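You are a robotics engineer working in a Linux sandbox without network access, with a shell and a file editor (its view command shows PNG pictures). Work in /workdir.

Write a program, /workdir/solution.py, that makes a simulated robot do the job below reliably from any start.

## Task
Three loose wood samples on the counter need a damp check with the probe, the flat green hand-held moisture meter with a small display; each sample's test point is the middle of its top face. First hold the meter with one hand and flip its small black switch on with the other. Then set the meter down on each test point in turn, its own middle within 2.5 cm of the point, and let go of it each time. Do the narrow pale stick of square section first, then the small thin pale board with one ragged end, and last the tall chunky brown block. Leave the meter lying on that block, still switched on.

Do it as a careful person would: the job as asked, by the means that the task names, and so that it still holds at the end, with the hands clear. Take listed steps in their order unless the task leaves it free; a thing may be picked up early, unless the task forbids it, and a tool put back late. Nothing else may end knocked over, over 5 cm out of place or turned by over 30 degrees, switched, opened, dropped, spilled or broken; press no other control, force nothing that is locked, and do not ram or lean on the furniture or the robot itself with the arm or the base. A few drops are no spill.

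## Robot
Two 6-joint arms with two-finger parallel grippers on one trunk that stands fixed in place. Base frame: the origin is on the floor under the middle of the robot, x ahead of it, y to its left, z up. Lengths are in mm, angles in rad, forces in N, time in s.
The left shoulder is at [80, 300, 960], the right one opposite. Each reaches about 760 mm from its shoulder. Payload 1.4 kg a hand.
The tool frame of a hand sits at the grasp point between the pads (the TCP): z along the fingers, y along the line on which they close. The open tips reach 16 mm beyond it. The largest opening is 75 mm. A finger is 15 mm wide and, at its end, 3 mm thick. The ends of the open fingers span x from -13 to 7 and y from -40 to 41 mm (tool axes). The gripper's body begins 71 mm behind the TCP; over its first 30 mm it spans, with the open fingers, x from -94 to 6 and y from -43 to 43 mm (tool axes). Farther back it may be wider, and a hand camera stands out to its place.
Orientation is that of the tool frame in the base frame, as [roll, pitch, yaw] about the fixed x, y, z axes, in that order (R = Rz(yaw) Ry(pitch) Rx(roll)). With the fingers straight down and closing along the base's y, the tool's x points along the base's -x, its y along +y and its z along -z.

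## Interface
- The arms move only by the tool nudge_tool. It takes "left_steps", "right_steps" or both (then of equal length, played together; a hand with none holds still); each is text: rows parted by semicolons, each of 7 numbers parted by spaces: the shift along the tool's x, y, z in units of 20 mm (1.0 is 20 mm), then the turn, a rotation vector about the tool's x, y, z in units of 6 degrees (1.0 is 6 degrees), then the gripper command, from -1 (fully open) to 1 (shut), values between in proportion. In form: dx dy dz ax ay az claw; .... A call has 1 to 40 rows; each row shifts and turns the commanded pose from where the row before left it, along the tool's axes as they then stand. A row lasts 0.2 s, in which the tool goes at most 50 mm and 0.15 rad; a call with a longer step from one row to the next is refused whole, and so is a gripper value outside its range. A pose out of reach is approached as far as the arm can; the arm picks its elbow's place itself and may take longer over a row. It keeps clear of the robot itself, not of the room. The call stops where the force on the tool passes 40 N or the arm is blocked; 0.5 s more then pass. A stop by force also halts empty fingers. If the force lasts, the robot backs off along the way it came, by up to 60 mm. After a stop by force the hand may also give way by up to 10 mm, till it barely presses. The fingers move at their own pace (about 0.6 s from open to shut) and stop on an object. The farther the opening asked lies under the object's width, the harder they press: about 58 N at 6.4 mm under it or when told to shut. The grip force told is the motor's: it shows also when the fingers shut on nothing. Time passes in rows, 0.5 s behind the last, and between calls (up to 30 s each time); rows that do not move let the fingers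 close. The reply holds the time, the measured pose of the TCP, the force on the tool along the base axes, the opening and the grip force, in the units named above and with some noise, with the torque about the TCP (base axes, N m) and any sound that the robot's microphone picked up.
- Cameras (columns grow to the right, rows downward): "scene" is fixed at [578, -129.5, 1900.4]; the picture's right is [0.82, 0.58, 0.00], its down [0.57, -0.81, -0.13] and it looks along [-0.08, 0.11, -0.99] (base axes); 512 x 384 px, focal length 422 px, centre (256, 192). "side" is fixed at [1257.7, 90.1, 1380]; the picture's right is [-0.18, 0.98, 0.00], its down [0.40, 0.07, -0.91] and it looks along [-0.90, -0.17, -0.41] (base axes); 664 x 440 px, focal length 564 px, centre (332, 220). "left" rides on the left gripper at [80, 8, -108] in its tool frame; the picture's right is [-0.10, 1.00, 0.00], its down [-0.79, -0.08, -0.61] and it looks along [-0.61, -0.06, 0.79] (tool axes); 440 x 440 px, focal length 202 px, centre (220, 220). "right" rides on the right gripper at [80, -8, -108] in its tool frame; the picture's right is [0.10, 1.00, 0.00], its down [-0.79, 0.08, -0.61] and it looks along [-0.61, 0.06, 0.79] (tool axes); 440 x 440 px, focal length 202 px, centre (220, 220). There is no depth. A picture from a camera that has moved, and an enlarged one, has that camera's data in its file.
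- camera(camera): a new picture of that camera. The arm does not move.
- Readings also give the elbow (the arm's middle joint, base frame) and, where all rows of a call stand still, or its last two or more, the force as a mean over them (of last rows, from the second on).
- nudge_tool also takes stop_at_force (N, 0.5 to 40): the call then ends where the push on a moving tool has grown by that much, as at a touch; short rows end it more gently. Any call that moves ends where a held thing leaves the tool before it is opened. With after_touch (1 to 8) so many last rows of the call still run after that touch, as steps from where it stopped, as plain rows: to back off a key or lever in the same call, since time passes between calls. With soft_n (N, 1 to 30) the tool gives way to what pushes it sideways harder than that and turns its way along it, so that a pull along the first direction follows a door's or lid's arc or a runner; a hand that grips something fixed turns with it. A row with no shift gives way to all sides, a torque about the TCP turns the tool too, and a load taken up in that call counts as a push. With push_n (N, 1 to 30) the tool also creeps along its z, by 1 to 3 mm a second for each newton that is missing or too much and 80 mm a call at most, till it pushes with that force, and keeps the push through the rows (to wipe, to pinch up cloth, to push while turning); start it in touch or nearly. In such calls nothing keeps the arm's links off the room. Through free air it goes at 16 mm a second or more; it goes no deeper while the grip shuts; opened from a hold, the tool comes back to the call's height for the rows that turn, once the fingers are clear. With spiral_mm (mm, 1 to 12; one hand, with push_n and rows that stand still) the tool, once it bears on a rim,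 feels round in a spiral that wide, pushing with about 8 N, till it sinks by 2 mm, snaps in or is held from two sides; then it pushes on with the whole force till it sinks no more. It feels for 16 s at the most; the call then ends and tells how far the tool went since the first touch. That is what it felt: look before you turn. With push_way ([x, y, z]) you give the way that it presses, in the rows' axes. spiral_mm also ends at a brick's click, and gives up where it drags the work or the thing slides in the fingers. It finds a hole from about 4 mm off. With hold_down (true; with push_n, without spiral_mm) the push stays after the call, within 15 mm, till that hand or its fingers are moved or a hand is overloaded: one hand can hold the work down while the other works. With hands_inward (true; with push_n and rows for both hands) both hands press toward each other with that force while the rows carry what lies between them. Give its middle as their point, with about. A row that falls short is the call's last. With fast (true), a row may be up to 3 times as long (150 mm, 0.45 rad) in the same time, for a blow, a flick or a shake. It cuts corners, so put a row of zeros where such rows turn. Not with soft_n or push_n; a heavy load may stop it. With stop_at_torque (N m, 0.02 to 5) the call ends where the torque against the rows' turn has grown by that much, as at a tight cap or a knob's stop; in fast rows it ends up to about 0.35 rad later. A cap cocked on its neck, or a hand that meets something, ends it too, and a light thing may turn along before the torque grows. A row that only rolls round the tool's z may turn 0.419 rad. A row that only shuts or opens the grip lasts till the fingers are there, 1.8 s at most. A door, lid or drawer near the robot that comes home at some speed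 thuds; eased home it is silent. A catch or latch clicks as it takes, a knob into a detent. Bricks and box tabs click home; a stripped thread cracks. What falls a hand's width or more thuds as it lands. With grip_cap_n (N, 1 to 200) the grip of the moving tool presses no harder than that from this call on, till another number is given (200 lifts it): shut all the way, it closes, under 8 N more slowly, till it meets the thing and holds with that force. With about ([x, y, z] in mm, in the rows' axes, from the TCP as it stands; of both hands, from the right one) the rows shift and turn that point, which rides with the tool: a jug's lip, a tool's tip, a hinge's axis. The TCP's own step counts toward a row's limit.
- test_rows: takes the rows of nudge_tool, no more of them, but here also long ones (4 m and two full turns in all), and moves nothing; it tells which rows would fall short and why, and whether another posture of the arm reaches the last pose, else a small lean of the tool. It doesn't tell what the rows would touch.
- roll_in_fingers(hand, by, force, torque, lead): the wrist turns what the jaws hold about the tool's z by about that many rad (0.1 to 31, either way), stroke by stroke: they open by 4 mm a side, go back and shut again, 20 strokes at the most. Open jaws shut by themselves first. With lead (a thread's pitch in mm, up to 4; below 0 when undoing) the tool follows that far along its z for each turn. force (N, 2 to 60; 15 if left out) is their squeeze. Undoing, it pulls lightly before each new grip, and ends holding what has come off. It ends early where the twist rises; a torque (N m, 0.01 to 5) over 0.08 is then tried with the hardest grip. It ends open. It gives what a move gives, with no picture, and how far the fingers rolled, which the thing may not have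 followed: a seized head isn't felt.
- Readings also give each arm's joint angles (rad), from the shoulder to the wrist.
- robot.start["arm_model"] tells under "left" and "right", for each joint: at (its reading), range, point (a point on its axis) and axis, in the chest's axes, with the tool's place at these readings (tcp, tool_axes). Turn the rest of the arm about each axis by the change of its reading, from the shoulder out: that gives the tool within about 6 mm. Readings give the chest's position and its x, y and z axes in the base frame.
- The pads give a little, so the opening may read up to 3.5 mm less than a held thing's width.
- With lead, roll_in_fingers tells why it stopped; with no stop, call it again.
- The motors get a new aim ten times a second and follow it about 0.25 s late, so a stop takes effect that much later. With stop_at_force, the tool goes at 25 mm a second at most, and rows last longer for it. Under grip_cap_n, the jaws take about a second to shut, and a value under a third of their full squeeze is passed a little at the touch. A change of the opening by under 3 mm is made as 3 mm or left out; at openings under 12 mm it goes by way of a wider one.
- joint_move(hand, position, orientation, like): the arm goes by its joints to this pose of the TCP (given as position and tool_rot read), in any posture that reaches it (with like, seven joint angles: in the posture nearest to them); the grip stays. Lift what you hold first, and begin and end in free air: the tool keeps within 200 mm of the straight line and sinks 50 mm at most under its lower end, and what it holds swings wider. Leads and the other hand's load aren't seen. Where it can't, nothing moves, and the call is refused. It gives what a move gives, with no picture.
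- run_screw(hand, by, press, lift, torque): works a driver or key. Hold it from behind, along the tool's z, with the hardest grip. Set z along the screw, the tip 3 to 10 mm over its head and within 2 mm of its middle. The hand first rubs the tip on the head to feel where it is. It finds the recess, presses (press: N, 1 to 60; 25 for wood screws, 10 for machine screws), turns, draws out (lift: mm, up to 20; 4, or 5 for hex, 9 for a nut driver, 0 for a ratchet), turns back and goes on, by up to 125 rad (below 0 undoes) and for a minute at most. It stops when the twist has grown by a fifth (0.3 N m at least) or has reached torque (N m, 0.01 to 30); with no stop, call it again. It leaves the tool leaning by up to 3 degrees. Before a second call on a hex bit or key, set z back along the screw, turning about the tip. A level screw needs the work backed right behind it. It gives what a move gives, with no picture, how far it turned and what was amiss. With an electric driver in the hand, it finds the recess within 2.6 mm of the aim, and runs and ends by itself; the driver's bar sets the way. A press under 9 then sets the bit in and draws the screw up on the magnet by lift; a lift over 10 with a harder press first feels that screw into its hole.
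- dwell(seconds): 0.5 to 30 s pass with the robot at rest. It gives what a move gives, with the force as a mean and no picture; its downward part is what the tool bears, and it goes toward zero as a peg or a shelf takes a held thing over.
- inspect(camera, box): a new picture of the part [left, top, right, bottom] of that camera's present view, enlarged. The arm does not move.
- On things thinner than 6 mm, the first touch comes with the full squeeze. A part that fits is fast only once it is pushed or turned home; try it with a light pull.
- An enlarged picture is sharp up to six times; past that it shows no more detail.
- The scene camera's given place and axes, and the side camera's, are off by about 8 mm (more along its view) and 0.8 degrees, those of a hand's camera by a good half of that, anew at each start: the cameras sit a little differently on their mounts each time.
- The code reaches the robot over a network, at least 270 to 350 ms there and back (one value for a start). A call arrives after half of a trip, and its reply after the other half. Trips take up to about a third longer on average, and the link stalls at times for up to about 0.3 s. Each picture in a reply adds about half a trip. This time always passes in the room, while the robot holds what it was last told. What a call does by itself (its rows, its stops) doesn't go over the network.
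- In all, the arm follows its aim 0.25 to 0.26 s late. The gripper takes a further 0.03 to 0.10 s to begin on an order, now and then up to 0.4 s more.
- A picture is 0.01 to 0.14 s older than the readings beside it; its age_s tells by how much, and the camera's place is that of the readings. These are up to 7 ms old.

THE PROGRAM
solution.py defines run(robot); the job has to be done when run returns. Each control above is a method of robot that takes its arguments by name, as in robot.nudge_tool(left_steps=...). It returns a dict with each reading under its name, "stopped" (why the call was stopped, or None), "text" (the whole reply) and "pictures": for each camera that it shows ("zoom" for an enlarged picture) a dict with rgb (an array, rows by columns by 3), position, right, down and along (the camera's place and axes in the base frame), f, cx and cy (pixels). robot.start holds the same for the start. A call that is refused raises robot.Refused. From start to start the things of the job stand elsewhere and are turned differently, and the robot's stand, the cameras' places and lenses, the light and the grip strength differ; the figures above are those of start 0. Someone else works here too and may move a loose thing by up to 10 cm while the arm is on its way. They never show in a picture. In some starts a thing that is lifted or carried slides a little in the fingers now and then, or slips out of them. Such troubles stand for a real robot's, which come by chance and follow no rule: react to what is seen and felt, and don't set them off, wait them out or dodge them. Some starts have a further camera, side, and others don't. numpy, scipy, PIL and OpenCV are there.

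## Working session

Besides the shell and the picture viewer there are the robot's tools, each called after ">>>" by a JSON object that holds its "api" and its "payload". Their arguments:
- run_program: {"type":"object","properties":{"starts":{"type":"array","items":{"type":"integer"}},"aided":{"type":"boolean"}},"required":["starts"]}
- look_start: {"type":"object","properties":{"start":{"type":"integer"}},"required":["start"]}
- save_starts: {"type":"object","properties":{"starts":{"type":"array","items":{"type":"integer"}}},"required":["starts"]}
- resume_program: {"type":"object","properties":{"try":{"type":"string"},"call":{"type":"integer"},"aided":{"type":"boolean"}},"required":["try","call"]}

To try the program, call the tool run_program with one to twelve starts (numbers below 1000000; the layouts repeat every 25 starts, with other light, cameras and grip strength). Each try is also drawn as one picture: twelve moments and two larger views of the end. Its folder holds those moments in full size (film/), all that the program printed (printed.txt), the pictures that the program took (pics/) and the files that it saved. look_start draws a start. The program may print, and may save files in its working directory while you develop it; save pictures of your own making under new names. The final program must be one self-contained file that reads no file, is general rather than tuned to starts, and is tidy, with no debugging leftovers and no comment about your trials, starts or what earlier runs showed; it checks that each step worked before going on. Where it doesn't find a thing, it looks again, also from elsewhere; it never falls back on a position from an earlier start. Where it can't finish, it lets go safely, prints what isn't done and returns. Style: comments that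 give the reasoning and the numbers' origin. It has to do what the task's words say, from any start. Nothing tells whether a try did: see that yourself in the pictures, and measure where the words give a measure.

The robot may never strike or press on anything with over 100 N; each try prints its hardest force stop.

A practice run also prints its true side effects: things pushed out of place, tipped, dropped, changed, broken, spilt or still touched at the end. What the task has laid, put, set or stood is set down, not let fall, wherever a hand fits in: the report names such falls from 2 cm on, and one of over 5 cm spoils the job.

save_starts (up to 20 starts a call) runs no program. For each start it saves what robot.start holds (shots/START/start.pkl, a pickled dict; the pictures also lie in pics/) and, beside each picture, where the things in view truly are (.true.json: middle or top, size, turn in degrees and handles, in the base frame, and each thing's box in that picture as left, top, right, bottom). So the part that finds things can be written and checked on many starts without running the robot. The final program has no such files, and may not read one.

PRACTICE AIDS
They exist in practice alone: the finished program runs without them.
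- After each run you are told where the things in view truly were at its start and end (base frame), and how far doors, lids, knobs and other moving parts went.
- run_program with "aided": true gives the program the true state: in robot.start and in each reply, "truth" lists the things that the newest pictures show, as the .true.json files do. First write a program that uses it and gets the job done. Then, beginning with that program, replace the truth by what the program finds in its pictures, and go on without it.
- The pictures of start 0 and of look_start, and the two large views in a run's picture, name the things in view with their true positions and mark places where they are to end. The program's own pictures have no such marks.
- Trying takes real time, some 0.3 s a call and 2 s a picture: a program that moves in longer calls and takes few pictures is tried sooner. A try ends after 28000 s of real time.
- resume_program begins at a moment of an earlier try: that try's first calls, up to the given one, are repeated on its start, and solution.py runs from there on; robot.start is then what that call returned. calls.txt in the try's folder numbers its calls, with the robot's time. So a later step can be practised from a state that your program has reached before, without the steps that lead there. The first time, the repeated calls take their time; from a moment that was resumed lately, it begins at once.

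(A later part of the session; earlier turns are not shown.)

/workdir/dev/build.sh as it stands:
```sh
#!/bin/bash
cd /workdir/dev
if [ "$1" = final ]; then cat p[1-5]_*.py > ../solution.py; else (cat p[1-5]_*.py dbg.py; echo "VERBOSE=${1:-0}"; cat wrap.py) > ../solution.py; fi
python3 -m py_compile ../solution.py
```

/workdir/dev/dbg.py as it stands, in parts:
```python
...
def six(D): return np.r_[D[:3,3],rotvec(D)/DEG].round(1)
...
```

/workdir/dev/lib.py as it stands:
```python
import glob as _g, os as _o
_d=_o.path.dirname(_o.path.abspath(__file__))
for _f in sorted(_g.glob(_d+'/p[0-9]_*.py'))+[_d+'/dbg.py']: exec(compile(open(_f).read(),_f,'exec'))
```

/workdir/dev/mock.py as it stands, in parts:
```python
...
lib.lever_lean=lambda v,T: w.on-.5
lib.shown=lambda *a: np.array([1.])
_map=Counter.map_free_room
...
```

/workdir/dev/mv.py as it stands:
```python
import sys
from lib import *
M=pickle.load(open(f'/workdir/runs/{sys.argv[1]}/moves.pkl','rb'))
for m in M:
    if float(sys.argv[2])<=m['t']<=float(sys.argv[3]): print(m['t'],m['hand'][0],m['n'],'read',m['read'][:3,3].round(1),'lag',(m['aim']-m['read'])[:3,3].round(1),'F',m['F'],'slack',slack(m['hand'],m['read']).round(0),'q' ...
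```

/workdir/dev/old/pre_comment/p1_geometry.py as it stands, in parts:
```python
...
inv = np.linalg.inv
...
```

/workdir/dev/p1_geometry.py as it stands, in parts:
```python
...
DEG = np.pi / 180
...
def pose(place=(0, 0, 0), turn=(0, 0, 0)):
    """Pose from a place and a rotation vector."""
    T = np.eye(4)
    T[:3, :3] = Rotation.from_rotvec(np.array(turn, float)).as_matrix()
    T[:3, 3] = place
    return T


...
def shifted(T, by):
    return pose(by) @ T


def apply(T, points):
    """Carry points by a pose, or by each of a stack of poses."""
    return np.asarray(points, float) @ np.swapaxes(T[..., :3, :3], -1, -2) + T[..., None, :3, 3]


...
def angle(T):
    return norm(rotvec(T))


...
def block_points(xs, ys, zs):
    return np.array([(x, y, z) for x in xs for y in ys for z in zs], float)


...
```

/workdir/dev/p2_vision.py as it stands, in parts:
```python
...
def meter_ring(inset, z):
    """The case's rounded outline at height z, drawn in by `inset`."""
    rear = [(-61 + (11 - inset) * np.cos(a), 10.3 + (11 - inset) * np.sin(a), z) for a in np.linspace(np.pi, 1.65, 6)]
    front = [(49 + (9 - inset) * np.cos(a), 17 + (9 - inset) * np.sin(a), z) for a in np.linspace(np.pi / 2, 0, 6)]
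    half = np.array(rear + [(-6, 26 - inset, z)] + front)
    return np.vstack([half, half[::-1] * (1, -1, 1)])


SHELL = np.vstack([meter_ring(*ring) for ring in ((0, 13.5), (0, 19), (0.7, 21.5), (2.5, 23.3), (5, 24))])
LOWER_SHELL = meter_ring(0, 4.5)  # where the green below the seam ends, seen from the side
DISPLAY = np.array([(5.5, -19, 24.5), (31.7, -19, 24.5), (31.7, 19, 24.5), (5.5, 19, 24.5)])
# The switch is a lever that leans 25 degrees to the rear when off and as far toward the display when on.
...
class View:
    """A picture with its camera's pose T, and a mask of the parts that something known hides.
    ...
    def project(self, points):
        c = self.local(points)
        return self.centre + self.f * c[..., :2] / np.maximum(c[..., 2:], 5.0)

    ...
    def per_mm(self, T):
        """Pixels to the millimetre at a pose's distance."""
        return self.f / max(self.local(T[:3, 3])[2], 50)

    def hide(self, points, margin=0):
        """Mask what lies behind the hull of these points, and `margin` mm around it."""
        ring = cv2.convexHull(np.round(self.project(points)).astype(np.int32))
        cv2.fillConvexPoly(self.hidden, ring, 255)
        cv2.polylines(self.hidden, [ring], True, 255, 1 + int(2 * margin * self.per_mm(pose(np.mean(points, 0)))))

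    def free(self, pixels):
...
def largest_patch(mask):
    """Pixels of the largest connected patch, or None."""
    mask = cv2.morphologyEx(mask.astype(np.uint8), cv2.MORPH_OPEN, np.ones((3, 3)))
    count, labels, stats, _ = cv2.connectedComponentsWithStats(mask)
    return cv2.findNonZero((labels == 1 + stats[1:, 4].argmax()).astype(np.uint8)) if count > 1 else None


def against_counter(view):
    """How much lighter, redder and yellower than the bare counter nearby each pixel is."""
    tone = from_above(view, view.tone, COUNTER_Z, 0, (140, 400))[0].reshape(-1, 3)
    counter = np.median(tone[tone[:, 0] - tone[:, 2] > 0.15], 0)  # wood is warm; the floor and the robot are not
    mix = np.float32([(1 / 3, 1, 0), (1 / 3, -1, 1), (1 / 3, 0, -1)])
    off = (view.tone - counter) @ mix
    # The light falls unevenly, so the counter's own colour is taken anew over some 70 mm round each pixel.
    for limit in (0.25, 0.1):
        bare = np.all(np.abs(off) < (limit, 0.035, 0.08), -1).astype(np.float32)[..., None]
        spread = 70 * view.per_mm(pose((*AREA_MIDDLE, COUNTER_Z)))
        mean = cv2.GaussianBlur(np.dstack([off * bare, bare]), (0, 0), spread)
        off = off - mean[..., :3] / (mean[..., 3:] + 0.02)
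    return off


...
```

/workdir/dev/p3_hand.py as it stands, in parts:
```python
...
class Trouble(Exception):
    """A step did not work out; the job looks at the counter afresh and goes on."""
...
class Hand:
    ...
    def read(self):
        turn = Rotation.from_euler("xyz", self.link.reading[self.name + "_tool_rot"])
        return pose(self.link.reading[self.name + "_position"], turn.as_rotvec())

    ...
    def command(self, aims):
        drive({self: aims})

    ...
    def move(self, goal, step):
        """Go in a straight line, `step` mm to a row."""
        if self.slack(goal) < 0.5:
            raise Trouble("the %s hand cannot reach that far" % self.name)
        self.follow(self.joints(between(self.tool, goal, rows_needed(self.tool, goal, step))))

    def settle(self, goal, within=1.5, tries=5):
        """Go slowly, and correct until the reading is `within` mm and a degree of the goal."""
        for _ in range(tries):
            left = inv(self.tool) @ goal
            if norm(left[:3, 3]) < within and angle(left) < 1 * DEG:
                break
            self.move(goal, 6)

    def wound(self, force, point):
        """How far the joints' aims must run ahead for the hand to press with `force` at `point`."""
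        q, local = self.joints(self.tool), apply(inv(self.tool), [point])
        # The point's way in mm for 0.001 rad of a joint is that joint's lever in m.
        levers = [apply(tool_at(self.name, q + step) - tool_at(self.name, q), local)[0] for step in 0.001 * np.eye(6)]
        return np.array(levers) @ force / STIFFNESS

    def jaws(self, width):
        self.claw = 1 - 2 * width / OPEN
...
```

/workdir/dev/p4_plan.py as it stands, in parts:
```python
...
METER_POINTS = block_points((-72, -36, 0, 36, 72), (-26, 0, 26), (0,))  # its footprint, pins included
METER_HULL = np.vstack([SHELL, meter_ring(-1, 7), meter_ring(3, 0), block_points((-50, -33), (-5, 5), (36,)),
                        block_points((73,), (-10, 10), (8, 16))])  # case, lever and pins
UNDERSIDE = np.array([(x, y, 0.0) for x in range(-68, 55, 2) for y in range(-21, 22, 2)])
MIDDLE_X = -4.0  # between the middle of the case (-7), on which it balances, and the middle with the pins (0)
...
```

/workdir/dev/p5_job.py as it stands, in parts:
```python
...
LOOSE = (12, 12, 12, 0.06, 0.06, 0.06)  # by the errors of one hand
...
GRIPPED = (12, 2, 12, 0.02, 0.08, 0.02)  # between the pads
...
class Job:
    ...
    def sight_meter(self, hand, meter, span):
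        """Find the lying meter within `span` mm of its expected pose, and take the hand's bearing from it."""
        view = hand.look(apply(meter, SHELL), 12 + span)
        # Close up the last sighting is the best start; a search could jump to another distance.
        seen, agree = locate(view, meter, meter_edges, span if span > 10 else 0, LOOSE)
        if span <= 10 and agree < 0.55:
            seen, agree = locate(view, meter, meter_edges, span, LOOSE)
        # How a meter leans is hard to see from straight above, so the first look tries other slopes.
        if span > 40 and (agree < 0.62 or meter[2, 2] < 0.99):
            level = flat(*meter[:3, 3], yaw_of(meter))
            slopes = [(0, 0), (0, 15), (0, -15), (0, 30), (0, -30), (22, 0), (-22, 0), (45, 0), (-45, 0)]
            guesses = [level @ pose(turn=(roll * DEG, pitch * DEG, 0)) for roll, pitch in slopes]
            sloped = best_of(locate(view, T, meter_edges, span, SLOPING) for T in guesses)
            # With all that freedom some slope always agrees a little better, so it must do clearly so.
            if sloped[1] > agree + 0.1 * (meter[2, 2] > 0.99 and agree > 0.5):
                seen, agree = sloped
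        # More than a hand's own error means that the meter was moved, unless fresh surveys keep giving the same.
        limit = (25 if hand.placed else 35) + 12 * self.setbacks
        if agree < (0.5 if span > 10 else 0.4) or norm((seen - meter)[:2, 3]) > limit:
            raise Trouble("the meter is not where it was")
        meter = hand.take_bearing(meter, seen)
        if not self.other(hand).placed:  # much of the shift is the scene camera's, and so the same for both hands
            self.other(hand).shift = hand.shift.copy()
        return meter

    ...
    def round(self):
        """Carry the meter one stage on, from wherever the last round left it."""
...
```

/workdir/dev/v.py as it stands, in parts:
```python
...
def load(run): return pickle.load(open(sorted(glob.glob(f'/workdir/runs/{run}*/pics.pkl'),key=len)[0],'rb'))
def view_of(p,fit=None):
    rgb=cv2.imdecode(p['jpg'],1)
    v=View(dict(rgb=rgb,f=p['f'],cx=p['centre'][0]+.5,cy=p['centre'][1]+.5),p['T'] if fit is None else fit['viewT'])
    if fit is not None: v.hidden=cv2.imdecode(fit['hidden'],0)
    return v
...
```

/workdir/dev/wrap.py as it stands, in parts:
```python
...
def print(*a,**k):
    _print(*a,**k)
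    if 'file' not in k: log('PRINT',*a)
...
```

```bash
cd /workdir/dev; grep -E "route|held|dest|PRINT|err|under|letgo" ../runs/023_start134/log.txt | cut -c1-140 | head -24; python3 mv.py 023_start134 34 50; echo; grep -E "route|held|dest|PRINT|err|under|letgo" ../runs/023_start125/log.txt | cut -c1-140 | head -40;  python3 mv.py 023_start125 160 180; echo; python3 mv.py 023_start139 314 329
```

```text
  14.5   err stick [35. -8.  0.] board [ 30. -11.   0.] block [ 26. -12.   0.] meter [ 33. -10.   0.]
  14.5   under None slope [0. 0.] lit False | stick at [-105.  127.   38.] tilt 0 sw -0.0
  14.5    route left 5.0 -10 40
  14.5    route right 33.8 -42 55
  14.5    route left 5.0 -10 40
  27.9    route left 14.9 -42 65
  49.4 PRINT Setback: the fingers did not get down beside the meter
  59.2   err stick [35. -8.  0.] board [ 30. -11.   0.] block [ 26. -12.   0.] meter [34. -8.  0.]
  59.2   under None slope [0. 0.] lit False | stick at [-44. 120.  38.] tilt 0 sw -0.0
  59.2    route left 2.9 20 25
  59.2    route right 11.2 -42 45
  59.2    route left 2.9 20 25
  70.1    route left 2.9 20 25
  88.6   held left [ 21.7   0.   19.1   0.  158.3   0. ] skew [-3.2  2.3  5.4] shift [33.3 -3.6 -5.4] w 52.8
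 144.5    dest stick direct 0.0+2.2 slack 64.0 50.0 stop 4.3
 168.9   letgo [499.7 212.3 937.7   0.   -1.  -12. ] stick at [-3. -1.  0.] tilt 0 sw 50.0
 179.4   err stick [35. -8.  0.] board [ 30. -11.   0.] block [ 26. -12.   0.] meter [35. -8.  0.]
 179.4   under stick slope [ 0. -0.] lit True | stick at [-3. -1.  0.] tilt 0 sw 50.0
 179.4    route left 2.2 -10 25
 179.4    route right inf 20 10
 179.4    route left 2.2 -10 25
 188.4    route left 2.2 -10 25
 205.1   held left [ -9.7   0.   24.4   0.  155.    0. ] skew [-2.2  4.7  4.7] shift [35.1 -4.1 -6.3] w 52.4
 205.1    dest None direct inf+1000.0 slack -71.0 -85.0 stop 2.2
34.5 l 4 read [569.1  93.3 948.1] lag [ 0.4  1.7 -4.1] F [-13.3, 4.8, -5.1] slack 15.0 q 
36.3 l 2 read [569.1  98.7 950.2] lag [ 0.9  2.5 -3. ] F [-9.2, 3.9, -3.7] slack 13.0 q 
38.2 l 3 read [561.   96.8 937.4] lag [ 0.4 -0.8  6. ] F [11.5, -3.3, 1.9] slack 24.0 q 
40.2 l 3 read [554.   97.4 926.8] lag [-3.2 -2.6  2.5] F [7.3, -1.8, 2.1] slack 38.0 q 
41.5 l 2 read [552.   96.2 925.1] lag [-8.  -3.6 -4.4] F [-8.0, 4.4, -2.2] slack 40.0 q 
42.5 l 1 read [551.3  94.9 924.1] lag [-10.6  -5.1 -13.4] F [-10.7, 5.1, -1.2] slack 38.0 q 
44.2 l 2 read [550.1  94.3 925.6] lag [-18.4  -6.  -11.8] F [7.5, -1.7, 4.4] slack 44.0 q 
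45.5 l 2 read [548.9  93.7 923.9] lag [-27.8  -4.8 -26.6] F [-3.6, 4.0, 2.3] slack 43.0 q 
46.8 l 2 read [547.9  94.1 922.8] lag [-36.8  -3.7 -33.2] F [-2.9, 4.1, 3.5] slack 43.0 q 
48.0 l 2 read [547.4  93.9 922.4] lag [-43.5  -4.7 -36.8] F [-2.7, 4.8, 5.1] slack 43.0 q 
49.4 l 2 read [547.3  93.6 922.1] lag [-49.8  -3.9 -39.9] F [3.2, 2.1, 6.4] slack 43.0 q 

  15.1   err stick [  4. -11.   0.] board [  5. -12.   0.] block [  7. -13.   0.] meter [  5. -11.   0.]
  15.1   under None slope [0. 0.] lit False | board at [   7. -104.   19.] tilt 0 sw -0.0
  15.1    route left 15.8 -25 40
  15.1    route right 20.6 -25 55
  15.1    route left 15.8 -25 40
  28.5    route left 16.1 -25 40
  45.5   held left [-26.7   0.   19.8   0.  139.8   0. ] skew [ 1.3 -1.6  0.8] shift [ -2.6 -16.3   5.4] w 51.8
  50.4    !! {} stopped in row 4 (left hand): the held thing left the tool; the commanded pose is now the measured one
  50.4 PRINT Setback: the arm was stopped: stopped in row 4 (left hand): the held thing left the tool; the commanded pose is now the measure
  60.6   err stick [  4. -11.   0.] board [  5. -12.   0.] block [  7. -13.   0.] meter [  5. -12.   0.]
  60.6   under None slope [0. 0.] lit False | board at [ -14. -105.   19.] tilt 0 sw -0.0
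  60.6    route left 18.5 5 50
  60.6    route right 24.4 -25 50
  60.6    route left 18.5 5 50
  71.6    route left 18.0 5 50
  95.4   held left [  5.4   0.   17.2   0.  130.4   0. ] skew [ 2.5 -1.3  0.1] shift [ -1.6 -16.1   4.1] w 53.3
 117.8   letgo [571.9 293.8 897.6   0.   -1.5   0. ] stick at [ 105. -133.   35.] tilt 3 sw -0.0
 129.8   err stick [  4. -11.   0.] board [  6. -10.   0.] block [  7. -13.   0.] meter [  3. -12.   0.]
 129.8   under None slope [0. 0.] lit False | stick at [ 105. -133.   38.] tilt 0 sw -0.0
 129.8    route left 10.5 20 30
 129.8    route right inf 20 10
 129.8    route left 10.5 20 30
 138.9 PRINT Setback: the meter is not where it was
 148.4   err stick [  4. -11.   0.] board [  6. -10.   0.] block [  7. -13.   0.] meter [  4. -11.   0.]
 148.4   under None slope [0. 0.] lit False | stick at [ 47. -53.  38.] tilt 0 sw -0.0
 148.4    route left 18.8 -10 40
 148.4    route right inf 20 10
 148.4    route left 18.8 -10 40
 158.5    route left 18.7 -10 40
 175.9 PRINT Setback: the arm was stopped: stopped in row 7 (left hand): the arm was blocked (hand on something outside); the commanded pose
 185.9   err stick [  4. -11.   0.] board [  6. -11.   0.] block [  7. -13.   0.] meter [  4. -11.   0.]
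 185.9   under None slope [0. 0.] lit False | stick at [ 48. -54.  38.] tilt 0 sw -0.0
 185.9    route left 19.1 -42 45
 185.9    route right inf 20 10
 185.9    route left 19.1 -42 45
 195.5    route left 19.3 -42 45
 216.5   held left [-38.9   0.   17.1   0.  135.    0. ] skew [ 0.9 -2.5  1.5] shift [ -4.1 -12.5   9.1] w 49.3
 239.1   letgo [572.2 269.9 901.6   0.   -1.8  -0.1] stick at [ 104. -105.   37.] tilt 1 sw -0.0
 250.4   err stick [  4. -11.   0.] board [  6. -10.   0.] block [  7. -13.   0.] meter [  3. -12.   0.]
 250.4   under None slope [0. 0.] lit False | stick at [ 104. -106.   38.] tilt 0 sw -0.0
163.0 l 3 read [619.5 236.  945.6] lag [ 0.5 -2.3 -8.3] F [1.4, 0.0, 2.1] slack 39.0 q 
164.6 l 1 read [622.8 236.5 942.5] lag [ 2.3 -1.5 -1.4] F [-7.7, 1.3, -2.9] slack 35.0 q 
165.7 l 1 read [628.9 234.1 955.6] lag [-0.1 -0.9 -1.4] F [7.8, -1.0, 2.1] slack 31.0 q 
167.1 l 2 read [627.8 235.8 947.5] lag [-3.8 -0.  -5.4] F [-9.9, 0.8, -3.0] slack 34.0 q 
169.2 l 4 read [631.  235.1 946.1] lag [-10.9   2.3 -28.5] F [3.0, -0.7, 5.9] slack 42.0 q 
170.9 l 4 read [631.5 233.8 944.7] lag [-23.2   6.4 -59.4] F [3.5, 0.0, 12.9] slack 41.0 q 
172.6 l 4 read [631.7 233.4 943.4] lag [-32.9  11.3 -76.1] F [-11.1, 3.0, 11.7] slack 41.0 q 
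175.9 l 7 read [661.5 228.1 944.2] lag [0. 0. 0.] F [-2.8, -0.2, -0.7] slack 44.0 q 
179.9 l 15 read [ 649.9  230.8 1033.9] lag [ 4.1 -1.7  0.4] F [-13.9, 2.7, -5.7] slack 11.0 q 

314.4 r 2 read [564.  -94.2 964.3] lag [ 0.2  3.4 -2.7] F [-3.7, -4.2, -2.2] slack 13.0 q 
316.5 r 4 read [571.  -87.7 948. ] lag [ 0.3  3.9 -6.4] F [-3.8, -2.0, 0.6] slack 13.0 q 
317.6 r 1 read [568.8 -88.8 941.4] lag [ 0.4  2.6 -0.9] F [-8.6, -6.9, -2.3] slack 11.0 q 
318.6 r 1 read [569.5 -89.3 940.8] lag [ 1.4  2.9 13.4] F [-0.9, -2.0, -2.8] slack 16.0 q 
320.3 r 2 read [570.8 -87.7 938.4] lag [ 0.6  1.6 -6.4] F [-1.0, -0.1, 1.9] slack 16.0 q 
321.5 r 2 read [570.5 -88.6 930. ] lag [ 0.4  1.2 -5.2] F [-0.4, 0.7, 1.6] slack 16.0 q 
322.6 r 1 read [570.6 -88.4 930.9] lag [0.7 0.8 7.9] F [10.5, 7.7, 2.6] slack 16.0 q 
324.1 r 1 read [567.  -90.4 930.4] lag [0.3 1.4 9.7] F [1.2, 0.6, -1.7] slack 17.0 q 
325.1 r 1 read [572.1 -86.4 936.3] lag [1.1 1.4 5.2] F [-1.1, -1.6, -0.3] slack 15.0 q 
326.2 r 1 read [569.1 -88.4 937.1] lag [-0.9 -0.   7.9] F [12.2, 9.0, 2.4] slack 17.0 q 
327.2 r 1 read [568.9 -89.4 937.8] lag [-1.1  0.1 -6.8] F [-2.2, -1.7, 0.0] slack 13.0 q 
328.2 r 1 read [566.4 -90.3 926.9] lag [1.5 1.8 7.1] F [-4.4, -2.8, -2.6] slack 19.0 q 
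```

```bash
cd /workdir/dev; python3 v.py 023_start125 57,60,64,65,66,68 3 400; cp t.png t2.png; python3 v.py 023_start134 3,8,12,13,14,15 3 400
```

```text
(no output)
```

View /workdir/dev/t2.png

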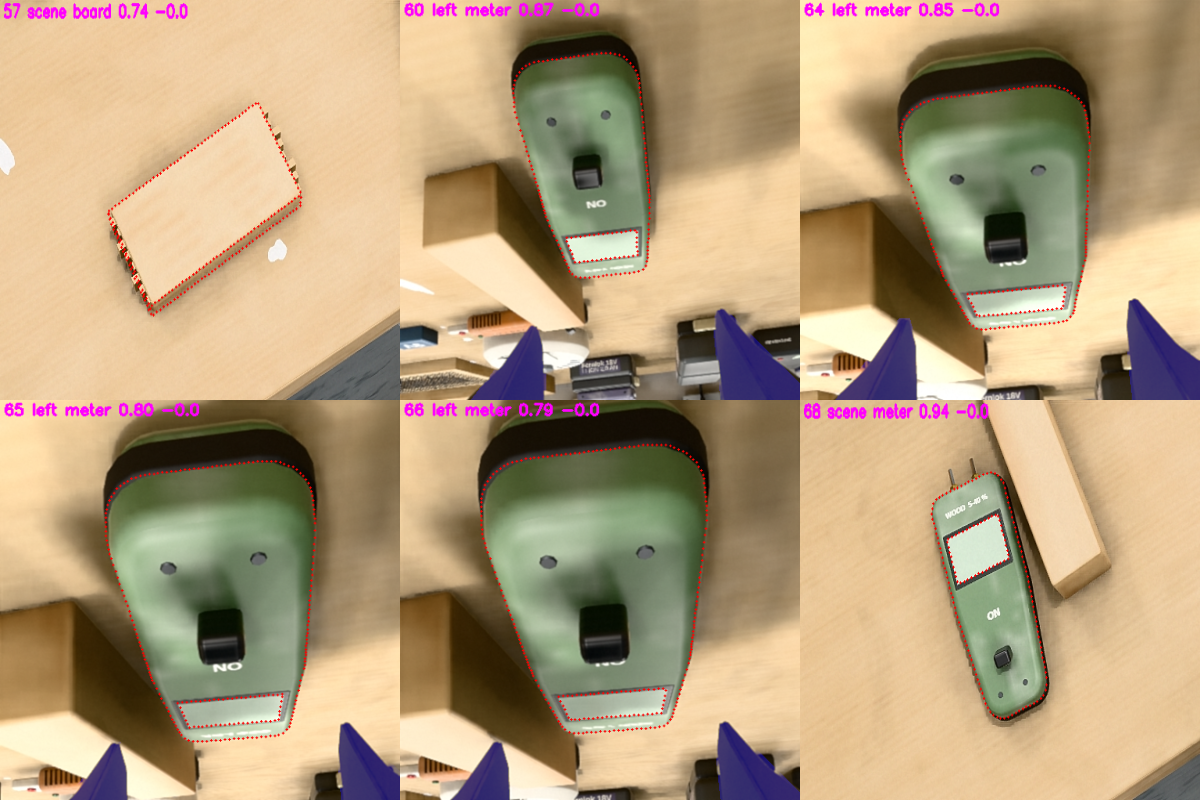

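View /workdir/dev/t.png

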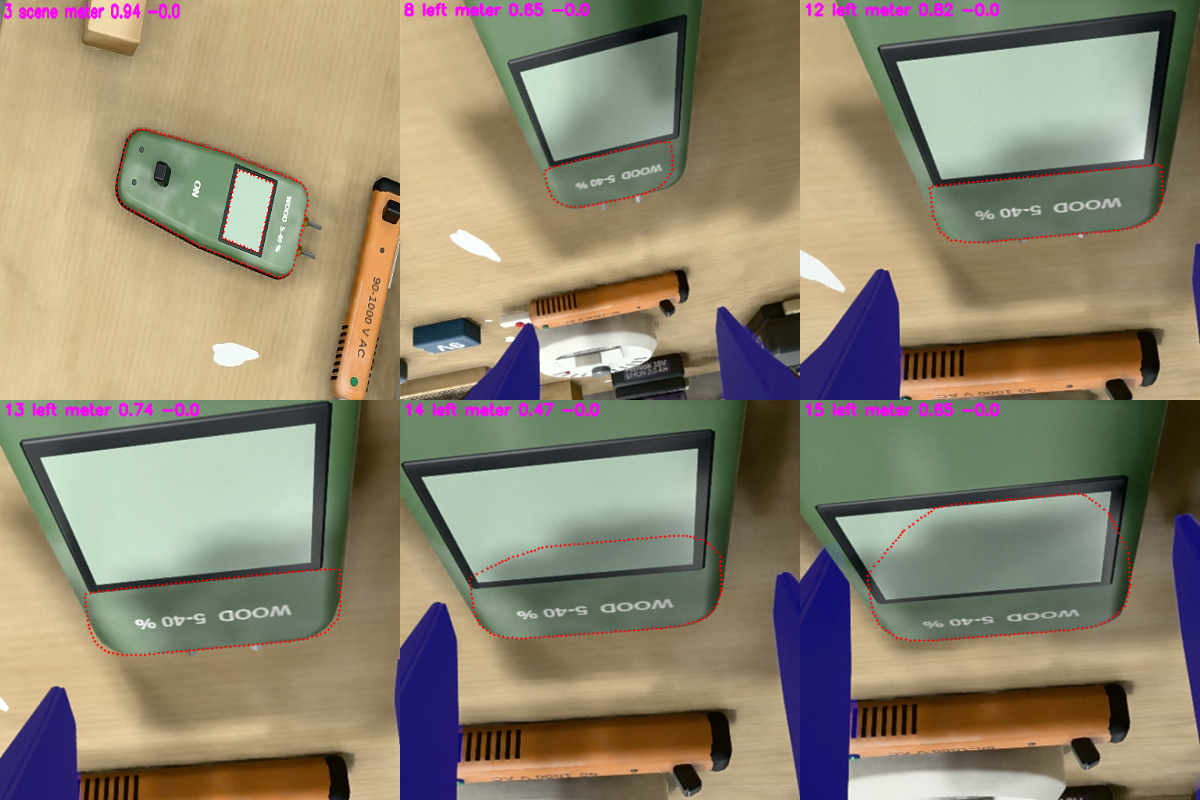

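```bash
cd /workdir/dev; cat > t_cover.py <<'E'
from v import *
def covers(view,T):
    patch=largest_patch((view.green>0.05)&(view.hidden==0))
    if patch is None: return -1
    m=View.__new__(View); m.__dict__.update(view.__dict__); m.hidden=np.zeros_like(view.hidden); m.hide(apply(T,METER_HULL),3)
    return (m.hidden[patch[:,0,1],patch[:,0,0]]>0).mean()
rows=[]
for d in sorted(glob.glob('/workdir/runs/01[4589]_start*')+glob.glob('/workdir/runs/02[13]_start*')):
    try: P=pickle.load(open(d+'/pics.pkl','rb'))
    except Exception: continue
    for n,p in enumerate(P):
        if p['cam']=='scene' or not p['fits']: continue
        F=[f for f in p['fits'] if f['kind']=='meter' and tuple(f['doubt'])!=GRIPPED and f['doubt'][0]==12]
        if not F or F[0]['span'] not in (45,15) : continue
        f=max(F,key=lambda f:f['agree']); v=view_of(p,f)
        rows.append((d[14:],n,F[0]['span'],round(f['agree'],2),round(covers(v,f['T']),2),six(inv(F[0]['guess'])@f['T'])))
print(len(rows), np.percentile([r[4] for r in rows if r[3]>.5],[1,5,25,50]))
for r in rows:
    if r[4]<.93 and r[3]>.45: print(*r)
E
python3 t_cover.py | head -40
python3 - <<'E'
from lib import *
L=[]
for d in sorted(glob.glob('/workdir/runs/01[89]_start*')+glob.glob('/workdir/runs/02[13]_start*')):
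    M=pickle.load(open(d+'/moves.pkl','rb')); ts=[m['t'] for m in M]
    for m in M:
        if ts.count(m['t'])==1: L.append((norm((m['aim']-m['read'])[:3,3]),d[14:],m['t']))
a=np.array([l[0] for l in L]); print(len(a),np.percentile(a,[50,90,99,99.7]))
print([(round(l[0]),l[1],l[2]) for l in L if l[0]>24][:40])
E
```

```text
572 [0.96 1.   1.   1.  ]
018_start22 162 45 0.84 0.84 [-2.4 -0.3 -1.7 -1.  -0.9 -0.3]
019_start47 161 45 0.77 0.86 [ 2.2 -0.8 -3.  -1.2 -0.8  0.1]
023_start134 8 45 0.65 0.34 [-15.4  -2.2 -17.1  -6.1  36.6   0.9]
023_start134 12 15 0.82 0.51 [-6.5  7.7  0.4 -0.2  0.4 -0.7]
4699 [ 5.74 14.07 25.09 44.46]
[(36, '018_start18', 404.9), (45, '018_start18', 406.5), (52, '018_start18', 407.8), (59, '018_start18', 409.2), (40, '018_start18', 414.1), (41, '018_start18', 415.3), (45, '018_start18', 416.6), (48, '018_start18', 417.9), (41, '018_start18', 419.0), (37, '018_start18', 420.6), (24, '018_start21', 307.2), (32, '019_start18', 129.6), (37, '019_start18', 130.9), (43, '019_start18', 132.0), (44, '019_start18', 135.0), (51, '019_start18', 136.3), (55, '019_start18', 137.4), (59, '019_start18', 138.5), (62, '019_start18', 139.5), (63, '019_start18', 142.8), (25, '019_start26', 207.2), (31, '019_start26', 208.2), (24, '019_start26', 270.0), (24, '019_start29', 283.8), (24, '019_start38', 291.7), (24, '019_start47', 372.6), (27, '019_start47', 383.6), (26, '019_start47', 450.5), (25, '023_start101', 411.1), (30, '023_start101', 412.2), (25, '023_start104', 283.1), (29, '023_start104', 284.4), (24, '023_start104', 286.9), (25, '023_start104', 288.2), (24, '023_start104', 289.5), (31, '023_start125', 169.2), (64, '023_start125', 170.9), (84, '023_start125', 172.6), (28, '023_start125', 216.5), (30, '023_start125', 422.3)]
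```

```bash
cd /workdir/dev; awk '$1>118 && $1<150' ../runs/019_start18/log.txt | grep -v "sample\|scene" | cut -c1-130 | head -24; python3 mv.py 019_start18 124 146 q; echo; awk '$1>400 && $1<414' ../runs/023_start101/log.txt | grep -v "sample\|scene" | cut -c1-130; python3 mv.py 023_start101 404 414;  awk '$1>275 && $1<292' ../runs/023_start104/log.txt | grep -v "sample\|scene" | cut -c1-130
```

```text
 118.5    fit 38 left meter 0.82 [ 0.   0.  -0.   0.1  0.   0.1] 
 118.5    ink 38 left False -1.07 -0.0
 118.5    fit 39 right meter 0.56 [ 1.6  7.9  3.9 -0.2  4.7 -1.8] 
 124.0    fit 40 right meter 0.69 [-8.4 -8.7 -0.5  0.7 -0.1 -0.2] 
 132.0    fit 41 right meter 0.83 [-8.8  0.4  4.9  4.9 -0.1  0.3] 
 139.5    fit 42 right meter 0.87 [-1.1 -1.3  2.7  1.2  0.   0.6] 
 142.8 press left right
 144.3    fit 43 right meter 0.86 [ 3.6 -0.2  0.4  0.3 -0.5  0. ] FORCE 2 pt [-54.4 -14.5  35.4] sw -0.0
124.0 r 1 read [450.  176.7 995.8] lag [-0.1  1.1 -3.3] F [-2.0, -4.9, -0.3] slack 54.0 q [ 0.98  0.59  1.75 -0.53 -0.09 -1.52]
127.0 r 6 read [463.8 200.5 995.6] lag [-4.2  9.2 -9.1] F [-5.8, -10.3, 1.1] slack 55.0 q [ 1.    0.69  1.59 -0.5  -0.15 -1.51]
128.2 r 2 read [464.3 204.7 995.6] lag [ -9.   14.2 -12.4] F [-7.0, -13.6, 2.1] slack 55.0 q [ 1.    0.71  1.58 -0.51 -0.14 -1.51]
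129.6 r 2 read [463.6 206.  995.2] lag [-13.9  14.3 -24.5] F [-5.9, -8.6, 2.7] slack 55.0 q [ 1.    0.71  1.58 -0.52 -0.13 -1.51]
130.9 r 2 read [463.1 207.2 994.1] lag [-17.2  14.8 -29.8] F [-3.9, -7.0, 3.6] slack 55.0 q [ 1.    0.71  1.58 -0.51 -0.12 -1.51]
132.0 r 1 read [462.6 208.  993.8] lag [-20.   14.6 -34.8] F [-1.8, -5.9, 4.7] slack 55.0 q [ 1.    0.71  1.58 -0.51 -0.12 -1.51]
135.0 r 7 read [471.  225.3 990.3] lag [-20.9  23.2 -30.9] F [-8.6, -14.7, 4.0] slack 55.0 q [ 1.    0.84  1.54 -0.77 -0.11 -1.51]
136.3 r 2 read [471.7 227.6 990.4] lag [-24.5  25.6 -36.5] F [-7.0, -15.3, 4.5] slack 55.0 q [ 1.    0.85  1.52 -0.77 -0.11 -1.51]
137.4 r 1 read [471.7 229.6 990.5] lag [-28.   26.3 -38.9] F [-7.3, -16.0, 4.6] slack 55.0 q [ 1.    0.85  1.51 -0.75 -0.11 -1.51]
138.5 r 1 read [470.9 229.8 990.3] lag [-31.4  25.1 -43.2] F [-2.2, -7.5, 5.5] slack 55.0 q [ 1.    0.85  1.51 -0.75 -0.1  -1.51]
139.5 r 1 read [470.5 230.  990.2] lag [-33.6  25.  -46.3] F [-1.2, -6.9, 4.1] slack 55.0 q [ 1.    0.85  1.51 -0.75 -0.1  -1.51]
142.8 r 8 read [480.2 243.4 990. ] lag [-28.3  30.  -47. ] F [-12.9, -20.7, 6.3] slack 56.0 q [ 1.    0.95  1.42 -0.84 -0.09 -1.5 ]
144.3 l 3 read [564.1 236.3 962.4] lag [-40.3 -59.8   0.6] F [-1.7, 15.0, -7.8] slack 38.0 q [-0.18  0.68  1.01  0.97  0.11  0.22]
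144.3 r 3 read [482.  243.5 987.2] lag [-16.5  18.6 -48.7] F [-11.5, -15.7, 4.1] slack 56.0 q [ 1.    0.95  1.41 -0.84 -0.09 -1.5 ]

 404.4    fit 149 left meter 0.72 [ 1.5 -0.6 -0.7  0.4  0.5  0.2] 
 404.4    ink 149 left False 1.22 50.0
404.4 l 2 read [578.5 -75.1 989.6] lag [ 5.4 -0.5  1.6] F [4.2, -4.3, 2.0] slack 29.0 q 
409.8 l 6 read [574.8 -69.5 949.5] lag [ 4.5 -0.  22.2] F [6.8, -5.3, -0.6] slack 44.0 q 
411.1 l 2 read [573.9 -69.7 956.8] lag [ 4.  -0.9 24.4] F [3.8, -3.8, -1.7] slack 45.0 q 
412.2 l 1 read [573.  -69.1 958.2] lag [ 5.1 -2.2 29.2] F [-0.2, -0.7, -4.1] slack 45.0 q 
413.3 l 1 read [575.2 -71.  963.2] lag [ 5.7 -2.8 19.6] F [-3.2, 3.3, -3.3] slack 44.0 q 
 276.9    fit 102 left meter 0.81 [-0.4  0.4 -0.   0.2  0.1  0.2] 
 276.9    ink 102 left False 0.84 50.0
 284.4    fit 104 left meter 0.75 [ 0.3  0.1 -0.1  0.1  0.1  0. ] 
 284.4    ink 104 left False 0.85 50.0
 286.9 touch_down left [ 520.73 -146.32  939.04] 926.0359920305243
```

```bash
cd /workdir/dev; python3 - <<'E'
def sub(f,a,b):
    s=open(f).read(); assert s.count(a)==1,(f,a,s.count(a)); open(f,'w').write(s.replace(a,b))
G='p1_geometry.py'; V='p2_vision.py'; H='p3_hand.py'; P='p4_plan.py'; J='p5_job.py'
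hull='''METER_HULL = np.vstack([SHELL, meter_ring(-1, 7), meter_ring(3, 0), block_points((-50, -33), (-5, 5), (36,)),
                        block_points((73,), (-10, 10), (8, 16))])  # case, lever and pins
'''
sub(P,hull,'')
sub(G,'''LOWER_SHELL = meter_ring(0, 4.5)  # where the green below the seam ends, seen from the side
''','''LOWER_SHELL = meter_ring(0, 4.5)  # where the green below the seam ends, seen from the side
'''+hull)
sub(V,'''    def hide(self, points, margin=0):
        """Mask what lies behind the hull of these points, and `margin` mm around it."""
        ring = cv2.convexHull(np.round(self.project(points)).astype(np.int32))
        cv2.fillConvexPoly(self.hidden, ring, 255)
        cv2.polylines(self.hidden, [ring], True, 255, 1 + int(2 * margin * self.per_mm(pose(np.mean(points, 0)))))
''','''    def behind(self, points, margin=0):
        """Mask of what lies behind the hull of these points, and `margin` mm around it."""
        ring = cv2.convexHull(np.round(self.project(points)).astype(np.int32))
        mask = cv2.fillConvexPoly(np.zeros_like(self.hidden), ring, 255)
        return cv2.polylines(mask, [ring], True, 255, 1 + int(2 * margin * self.per_mm(pose(np.mean(points, 0)))))

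    def hide(self, points, margin=0):
        self.hidden |= self.behind(points, margin)
''')
sub(V,'''def against_counter(view):
''','''def green_covered(view, T):
    """Share of the picture's largest green patch that a meter at T covers. Edges alone may fit a mere part of it."""
    patch = largest_patch((view.green > 0.05) & (view.hidden == 0))
    return 1.0 if patch is None else (view.behind(apply(T, METER_HULL), 3)[patch[:, 0, 1], patch[:, 0, 0]] > 0).mean()


def against_counter(view):
''')
sub(J,'''        if agree < (0.5 if span > 10 else 0.4) or norm((seen - meter)[:2, 3]) > limit:
''','''        if agree < (0.5 if span > 10 else 0.4) or norm((seen - meter)[:2, 3]) > limit or green_covered(view, seen) < 0.7:
''')
sub(J,'''        if agree < (0.5 if span > 10 else 0.4) or norm((seen - meter)[:2, 3]) > limit or green_covered(view, seen) < 0.7:
''','''        found = agree > (0.5 if span > 10 else 0.4) and green_covered(view, seen) > 0.7
        if not found or norm((seen - meter)[:2, 3]) > limit:
''')
sub(H,'''        """Go slowly, and correct until the reading is `within` mm and a degree of the goal."""
        for _ in range(tries):
            left = inv(self.tool) @ goal
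            if norm(left[:3, 3]) < within and angle(left) < 1 * DEG:
                break
            self.move(goal, 6)
''','''        """Go slowly, and correct until the reading is `within` mm and a degree of the goal.

        The joints stick and slip, so that one can hunt round the goal for ever: each try allows half a mm more.
        """
        lag = (self.aim - self.read())[:3, 3]
        for k in range(tries):
            left = inv(self.tool) @ goal
            if norm(left[:3, 3]) < within + 0.5 * k and angle(left) < 1 * DEG:
                break
            self.move(goal, 6)
            # Friction changes the lag by up to 30 mm as the arm turns back. Beyond that, the hand bears on something.
            if norm((self.aim - self.read())[:3, 3] - lag) > 36:
                self.command([shifted(self.read(), lag)])
                raise Trouble("something is in the %s hand's way" % self.name)
''')
E
sed -i 's/^lib.shown=/lib.green_covered=lambda v,T: 1\nlib.shown=/' mock.py
cat > t_cover2.py <<'E'
from v import *
rows=[]
for d in sorted(glob.glob('/workdir/runs/01[89]_start*')+glob.glob('/workdir/runs/02[13]_start*')):
    P=pickle.load(open(d+'/pics.pkl','rb'))
    for n,p in enumerate(P):
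        if p['cam']=='scene' or not p['fits']: continue
        F=[f for f in p['fits'] if f['kind']=='meter' and tuple(f['doubt'])==LOOSE and f['span']<=10]
        if not F: continue
        f=F[-1]; v=view_of(p,f)
        if (inv(f['T'])@v.T)[0,3]>-45 and abs((inv(f['T'])@v.T)[1,3])>70: continue
        rows.append((d[14:],n,round(f['agree'],2),round(green_covered(v,f['T']),2)))
print(len(rows),[r for r in rows if r[3]<.9][:20])
E
python3 t_cover2.py; OMP_NUM_THREADS=1 timeout 400 python3 mock.py 5 8 1; awk 'length>120' p[1-5]_*.py
```

```text
                ~~~~~~~~~~~~~~~~~~~^^^^^^^^^^^^^^^^^^^^^^^^^^^^^^
  File "/workdir/dev/p4_plan.py", line 132, in search
    if not (self.find_meter(eye, whole) if name == "meter" else self.find_sample(eye, whole, name))]
                                                                ~~~~~~~~~~~~~~~~^^^^^^^^^^^^^^^^^^
  File "/workdir/dev/p4_plan.py", line 68, in find_sample
    T, agree, in_sight = self.fit_sample(eye, name, guess, span)
                         ~~~~~~~~~~~~~~~^^^^^^^^^^^^^^^^^^^^^^^^
  File "/workdir/dev/p4_plan.py", line 38, in fit_sample
    view.hide(apply(self.meter, METER_HULL), 2)
                                ^^^^^^^^^^
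NameError: name 'METER_HULL' is not defined

5 6 0s 
                ~~~~~~~~~~~~~~~~~~~^^^^^^^^^^^^^^^^^^^^^^^^^^^^^^
  File "/workdir/dev/p4_plan.py", line 132, in search
    if not (self.find_meter(eye, whole) if name == "meter" else self.find_sample(eye, whole, name))]
                                                                ~~~~~~~~~~~~~~~~^^^^^^^^^^^^^^^^^^
  File "/workdir/dev/p4_plan.py", line 68, in find_sample
    T, agree, in_sight = self.fit_sample(eye, name, guess, span)
                         ~~~~~~~~~~~~~~~^^^^^^^^^^^^^^^^^^^^^^^^
  File "/workdir/dev/p4_plan.py", line 38, in fit_sample
    view.hide(apply(self.meter, METER_HULL), 2)
                                ^^^^^^^^^^
NameError: name 'METER_HULL' is not defined

6 6 0s 
^^^^
  File "/workdir/dev/p5_job.py", line 505, in attempt
    step(*arguments)
    ~~~~^^^^^^^^^^^^
  File "/workdir/dev/p5_job.py", line 474, in round
    self.survey()
    ~~~~~~~~~~~^^
  File "/workdir/dev/p5_job.py", line 135, in survey
    self.counter.map_free_room(self.scene())
    ~~~~~~~~~~~~~~~~~~~~~~~~~~^^^^^^^^^^^^^^
  File "/workdir/dev/mock.py", line 73, in mfr
    if not hasattr(w,'maps'): _map(c,whole); w.maps=c.from_edge,c.from_clutter
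                              ~~~~^^^^^^^^^
  File "/workdir/dev/p4_plan.py", line 141, in map_free_room
    whole.hide(apply(self.meter, METER_HULL), 6)
                                 ^^^^^^^^^^
NameError: name 'METER_HULL' is not defined

7 9 1s Traceback (most recent call last):
  File "<stdin>", line 8, in <module>
  File "<stdin>", line 2, in sub
AssertionError: ('p1_geometry.py', 'LOWER_SHELL = meter_ring(0, 4.5)  # where the green below the seam ends, seen from the side\n', 0)
Traceback (most recent call last):
  File "/workdir/dev/t_cover2.py", line 11, in <module>
    rows.append((d[14:],n,round(f['agree'],2),round(green_covered(v,f['T']),2)))
                                                    ^^^^^^^^^^^^^
NameError: name 'green_covered' is not defined
```

```bash
cd /workdir/dev; grep -n "^LOWER_SHELL\|^METER_HULL" p[1-5]_*.py; python3 - <<'E'
def sub(f,a,b):
    s=open(f).read(); assert s.count(a)==1,(f,a,s.count(a)); open(f,'w').write(s.replace(a,b))
V='p2_vision.py'; H='p3_hand.py'; P='p4_plan.py'; J='p5_job.py'
hull='''METER_HULL = np.vstack([SHELL, meter_ring(-1, 7), meter_ring(3, 0), block_points((-50, -33), (-5, 5), (36,)),
                        block_points((73,), (-10, 10), (8, 16))])  # case, lever and pins
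'''
sub(V,'''LOWER_SHELL = meter_ring(0, 4.5)  # where the green below the seam ends, seen from the side
''','''LOWER_SHELL = meter_ring(0, 4.5)  # where the green below the seam ends, seen from the side
'''+hull)
sub(V,'''    def hide(self, points, margin=0):
        """Mask what lies behind the hull of these points, and `margin` mm around it."""
        ring = cv2.convexHull(np.round(self.project(points)).astype(np.int32))
        cv2.fillConvexPoly(self.hidden, ring, 255)
        cv2.polylines(self.hidden, [ring], True, 255, 1 + int(2 * margin * self.per_mm(pose(np.mean(points, 0)))))
''','''    def behind(self, points, margin=0):
        """Mask of what lies behind the hull of these points, and `margin` mm around it."""
        ring = cv2.convexHull(np.round(self.project(points)).astype(np.int32))
        mask = cv2.fillConvexPoly(np.zeros_like(self.hidden), ring, 255)
        return cv2.polylines(mask, [ring], True, 255, 1 + int(2 * margin * self.per_mm(pose(np.mean(points, 0)))))

    def hide(self, points, margin=0):
        self.hidden |= self.behind(points, margin)
''')
sub(V,'''def against_counter(view):
''','''def green_covered(view, T):
    """Share of the picture's largest green patch that a meter at T covers. Edges alone may fit a mere part of it."""
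    patch = largest_patch((view.green > 0.05) & (view.hidden == 0))
    if patch is None:
        return 1.0
    columns, rows = patch.reshape(-1, 2).T
    return (view.behind(apply(T, METER_HULL), 3)[rows, columns] > 0).mean()


def against_counter(view):
''')
sub(J,'''        if agree < (0.5 if span > 10 else 0.4) or norm((seen - meter)[:2, 3]) > limit:
''','''        found = agree > (0.5 if span > 10 else 0.4) and green_covered(view, seen) > 0.7
        if not found or norm((seen - meter)[:2, 3]) > limit:
''')
sub(H,'''        """Go slowly, and correct until the reading is `within` mm and a degree of the goal."""
        for _ in range(tries):
            left = inv(self.tool) @ goal
            if norm(left[:3, 3]) < within and angle(left) < 1 * DEG:
                break
            self.move(goal, 6)
''','''        """Go slowly, and correct until the reading is `within` mm and a degree of the goal.

        The joints stick and slip, so that one can hunt round the goal for ever: each try allows half a mm more.
        """
        lag = (self.aim - self.read())[:3, 3]
        for k in range(tries):
            left = inv(self.tool) @ goal
            if norm(left[:3, 3]) < within + 0.5 * k and angle(left) < 1 * DEG:
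                break
            self.move(goal, 6)
            # Friction changes the lag by up to 30 mm as the arm turns back. Beyond that, the hand bears on something.
            if norm((self.aim - self.read())[:3, 3] - lag) > 36:
                self.command([shifted(self.read(), lag)])
                raise Trouble("something is in the %s hand's way" % self.name)
''')
print('edits ok')
E
grep -c green_covered mock.py; python3 t_cover2.py; OMP_NUM_THREADS=1 timeout 400 python3 mock.py 5 8 1; awk 'length>120' p[1-5]_*.py
```

```text
p2_vision.py:15:LOWER_SHELL = meter_ring(0, 4.5)  # where the green below the seam ends, seen from the side
edits ok
1
473 [('023_start134', 13, np.float64(0.74), np.float64(0.67)), ('023_start134', 14, np.float64(0.47), np.float64(0.45)), ('023_start134', 15, np.float64(0.65), np.float64(0.63))]
5 113 14s [the arm was stoppe] on counter moved board stick board [the meter is not w] [x] block [Done: the meter is]
6 98 12s on stick board [the board is not w] block [Done: the meter is]
7 98 8s on stick board block [Done: the meter is]
```

```bash
cd /workdir/dev; python3 - <<'E'
from lib import *
L=[]
for d in sorted(glob.glob('/workdir/runs/01[589]_start*')+glob.glob('/workdir/runs/02[13]_start*')):
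    M=pickle.load(open(d+'/moves.pkl','rb')); ts=[m['t'] for m in M]
    if d[14:] in ('018_start18','019_start18','015_start10','015_start17'): continue
    for m in M:
        g=(m['aim']-m['read'])[:3,3].copy(); g[2]=min(g[2],0)
        if ts.count(m['t'])==1: L.append((norm(g),d[14:],m['t'],g.round()))
a=np.array([l[0] for l in L]); print(len(a),np.percentile(a,[50,90,99,99.7]))
for l in L:
    if l[0]>21: print(round(l[0]),*l[1:],end=' | ')
E
```

```text
5512 [ 3.56  6.92 11.77 15.69]
37 015_start14 305.0 [-11.   9. -34.] | 48 015_start14 306.7 [-16.  15. -43.] | 58 015_start14 307.9 [-20.  18. -51.] | 79 015_start14 309.1 [-25.  23. -72.] | 31 023_start125 169.2 [-11.   2. -28.] | 64 023_start125 170.9 [-23.   6. -59.] | 84 023_start125 172.6 [-33.  11. -76.] | 23 023_start134 44.2 [-18.  -6. -12.] | 39 023_start134 45.5 [-28.  -5. -27.] | 50 023_start134 46.8 [-37.  -4. -33.] | 57 023_start134 48.0 [-43.  -5. -37.] | 64 023_start134 49.4 [-50.  -4. -40.] | 
```

```bash
cd /workdir/dev; python3 - <<'E'
def sub(f,a,b):
    s=open(f).read(); assert s.count(a)==1,(f,a,s.count(a)); open(f,'w').write(s.replace(a,b))
H='p3_hand.py'
sub(H,'''        lag = (self.aim - self.read())[:3, 3]
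        for k in range(tries):
''','''        for k in range(tries):
''')
sub(H,'''            # Friction changes the lag by up to 30 mm as the arm turns back. Beyond that, the hand bears on something.
            if norm((self.aim - self.read())[:3, 3] - lag) > 36:
                self.command([shifted(self.read(), lag)])
''','''            # Its sag aside, a free hand stays within 20 mm of its aim. One that lags more bears on something.
            x, y, z = (self.aim - self.read())[:3, 3]
            if norm((x, y, min(z, 0))) > 26:
                self.command([self.read()])
''')
print('ok')
E
OMP_NUM_THREADS=1 timeout 400 python3 mock.py 8 11 1; ./build.sh 0
```

```text
ok
8 111 17s on stick SLIP [the arm was stoppe] board block [Done: the meter is]
9 138 16s SLIP [the arm was stoppe] [the switch did not] on stick counter [the board is not w] board block [Done: the meter is]
10 114 13s [the switch did not] on stick [the meter is not w] board block [Done: the meter is]
```

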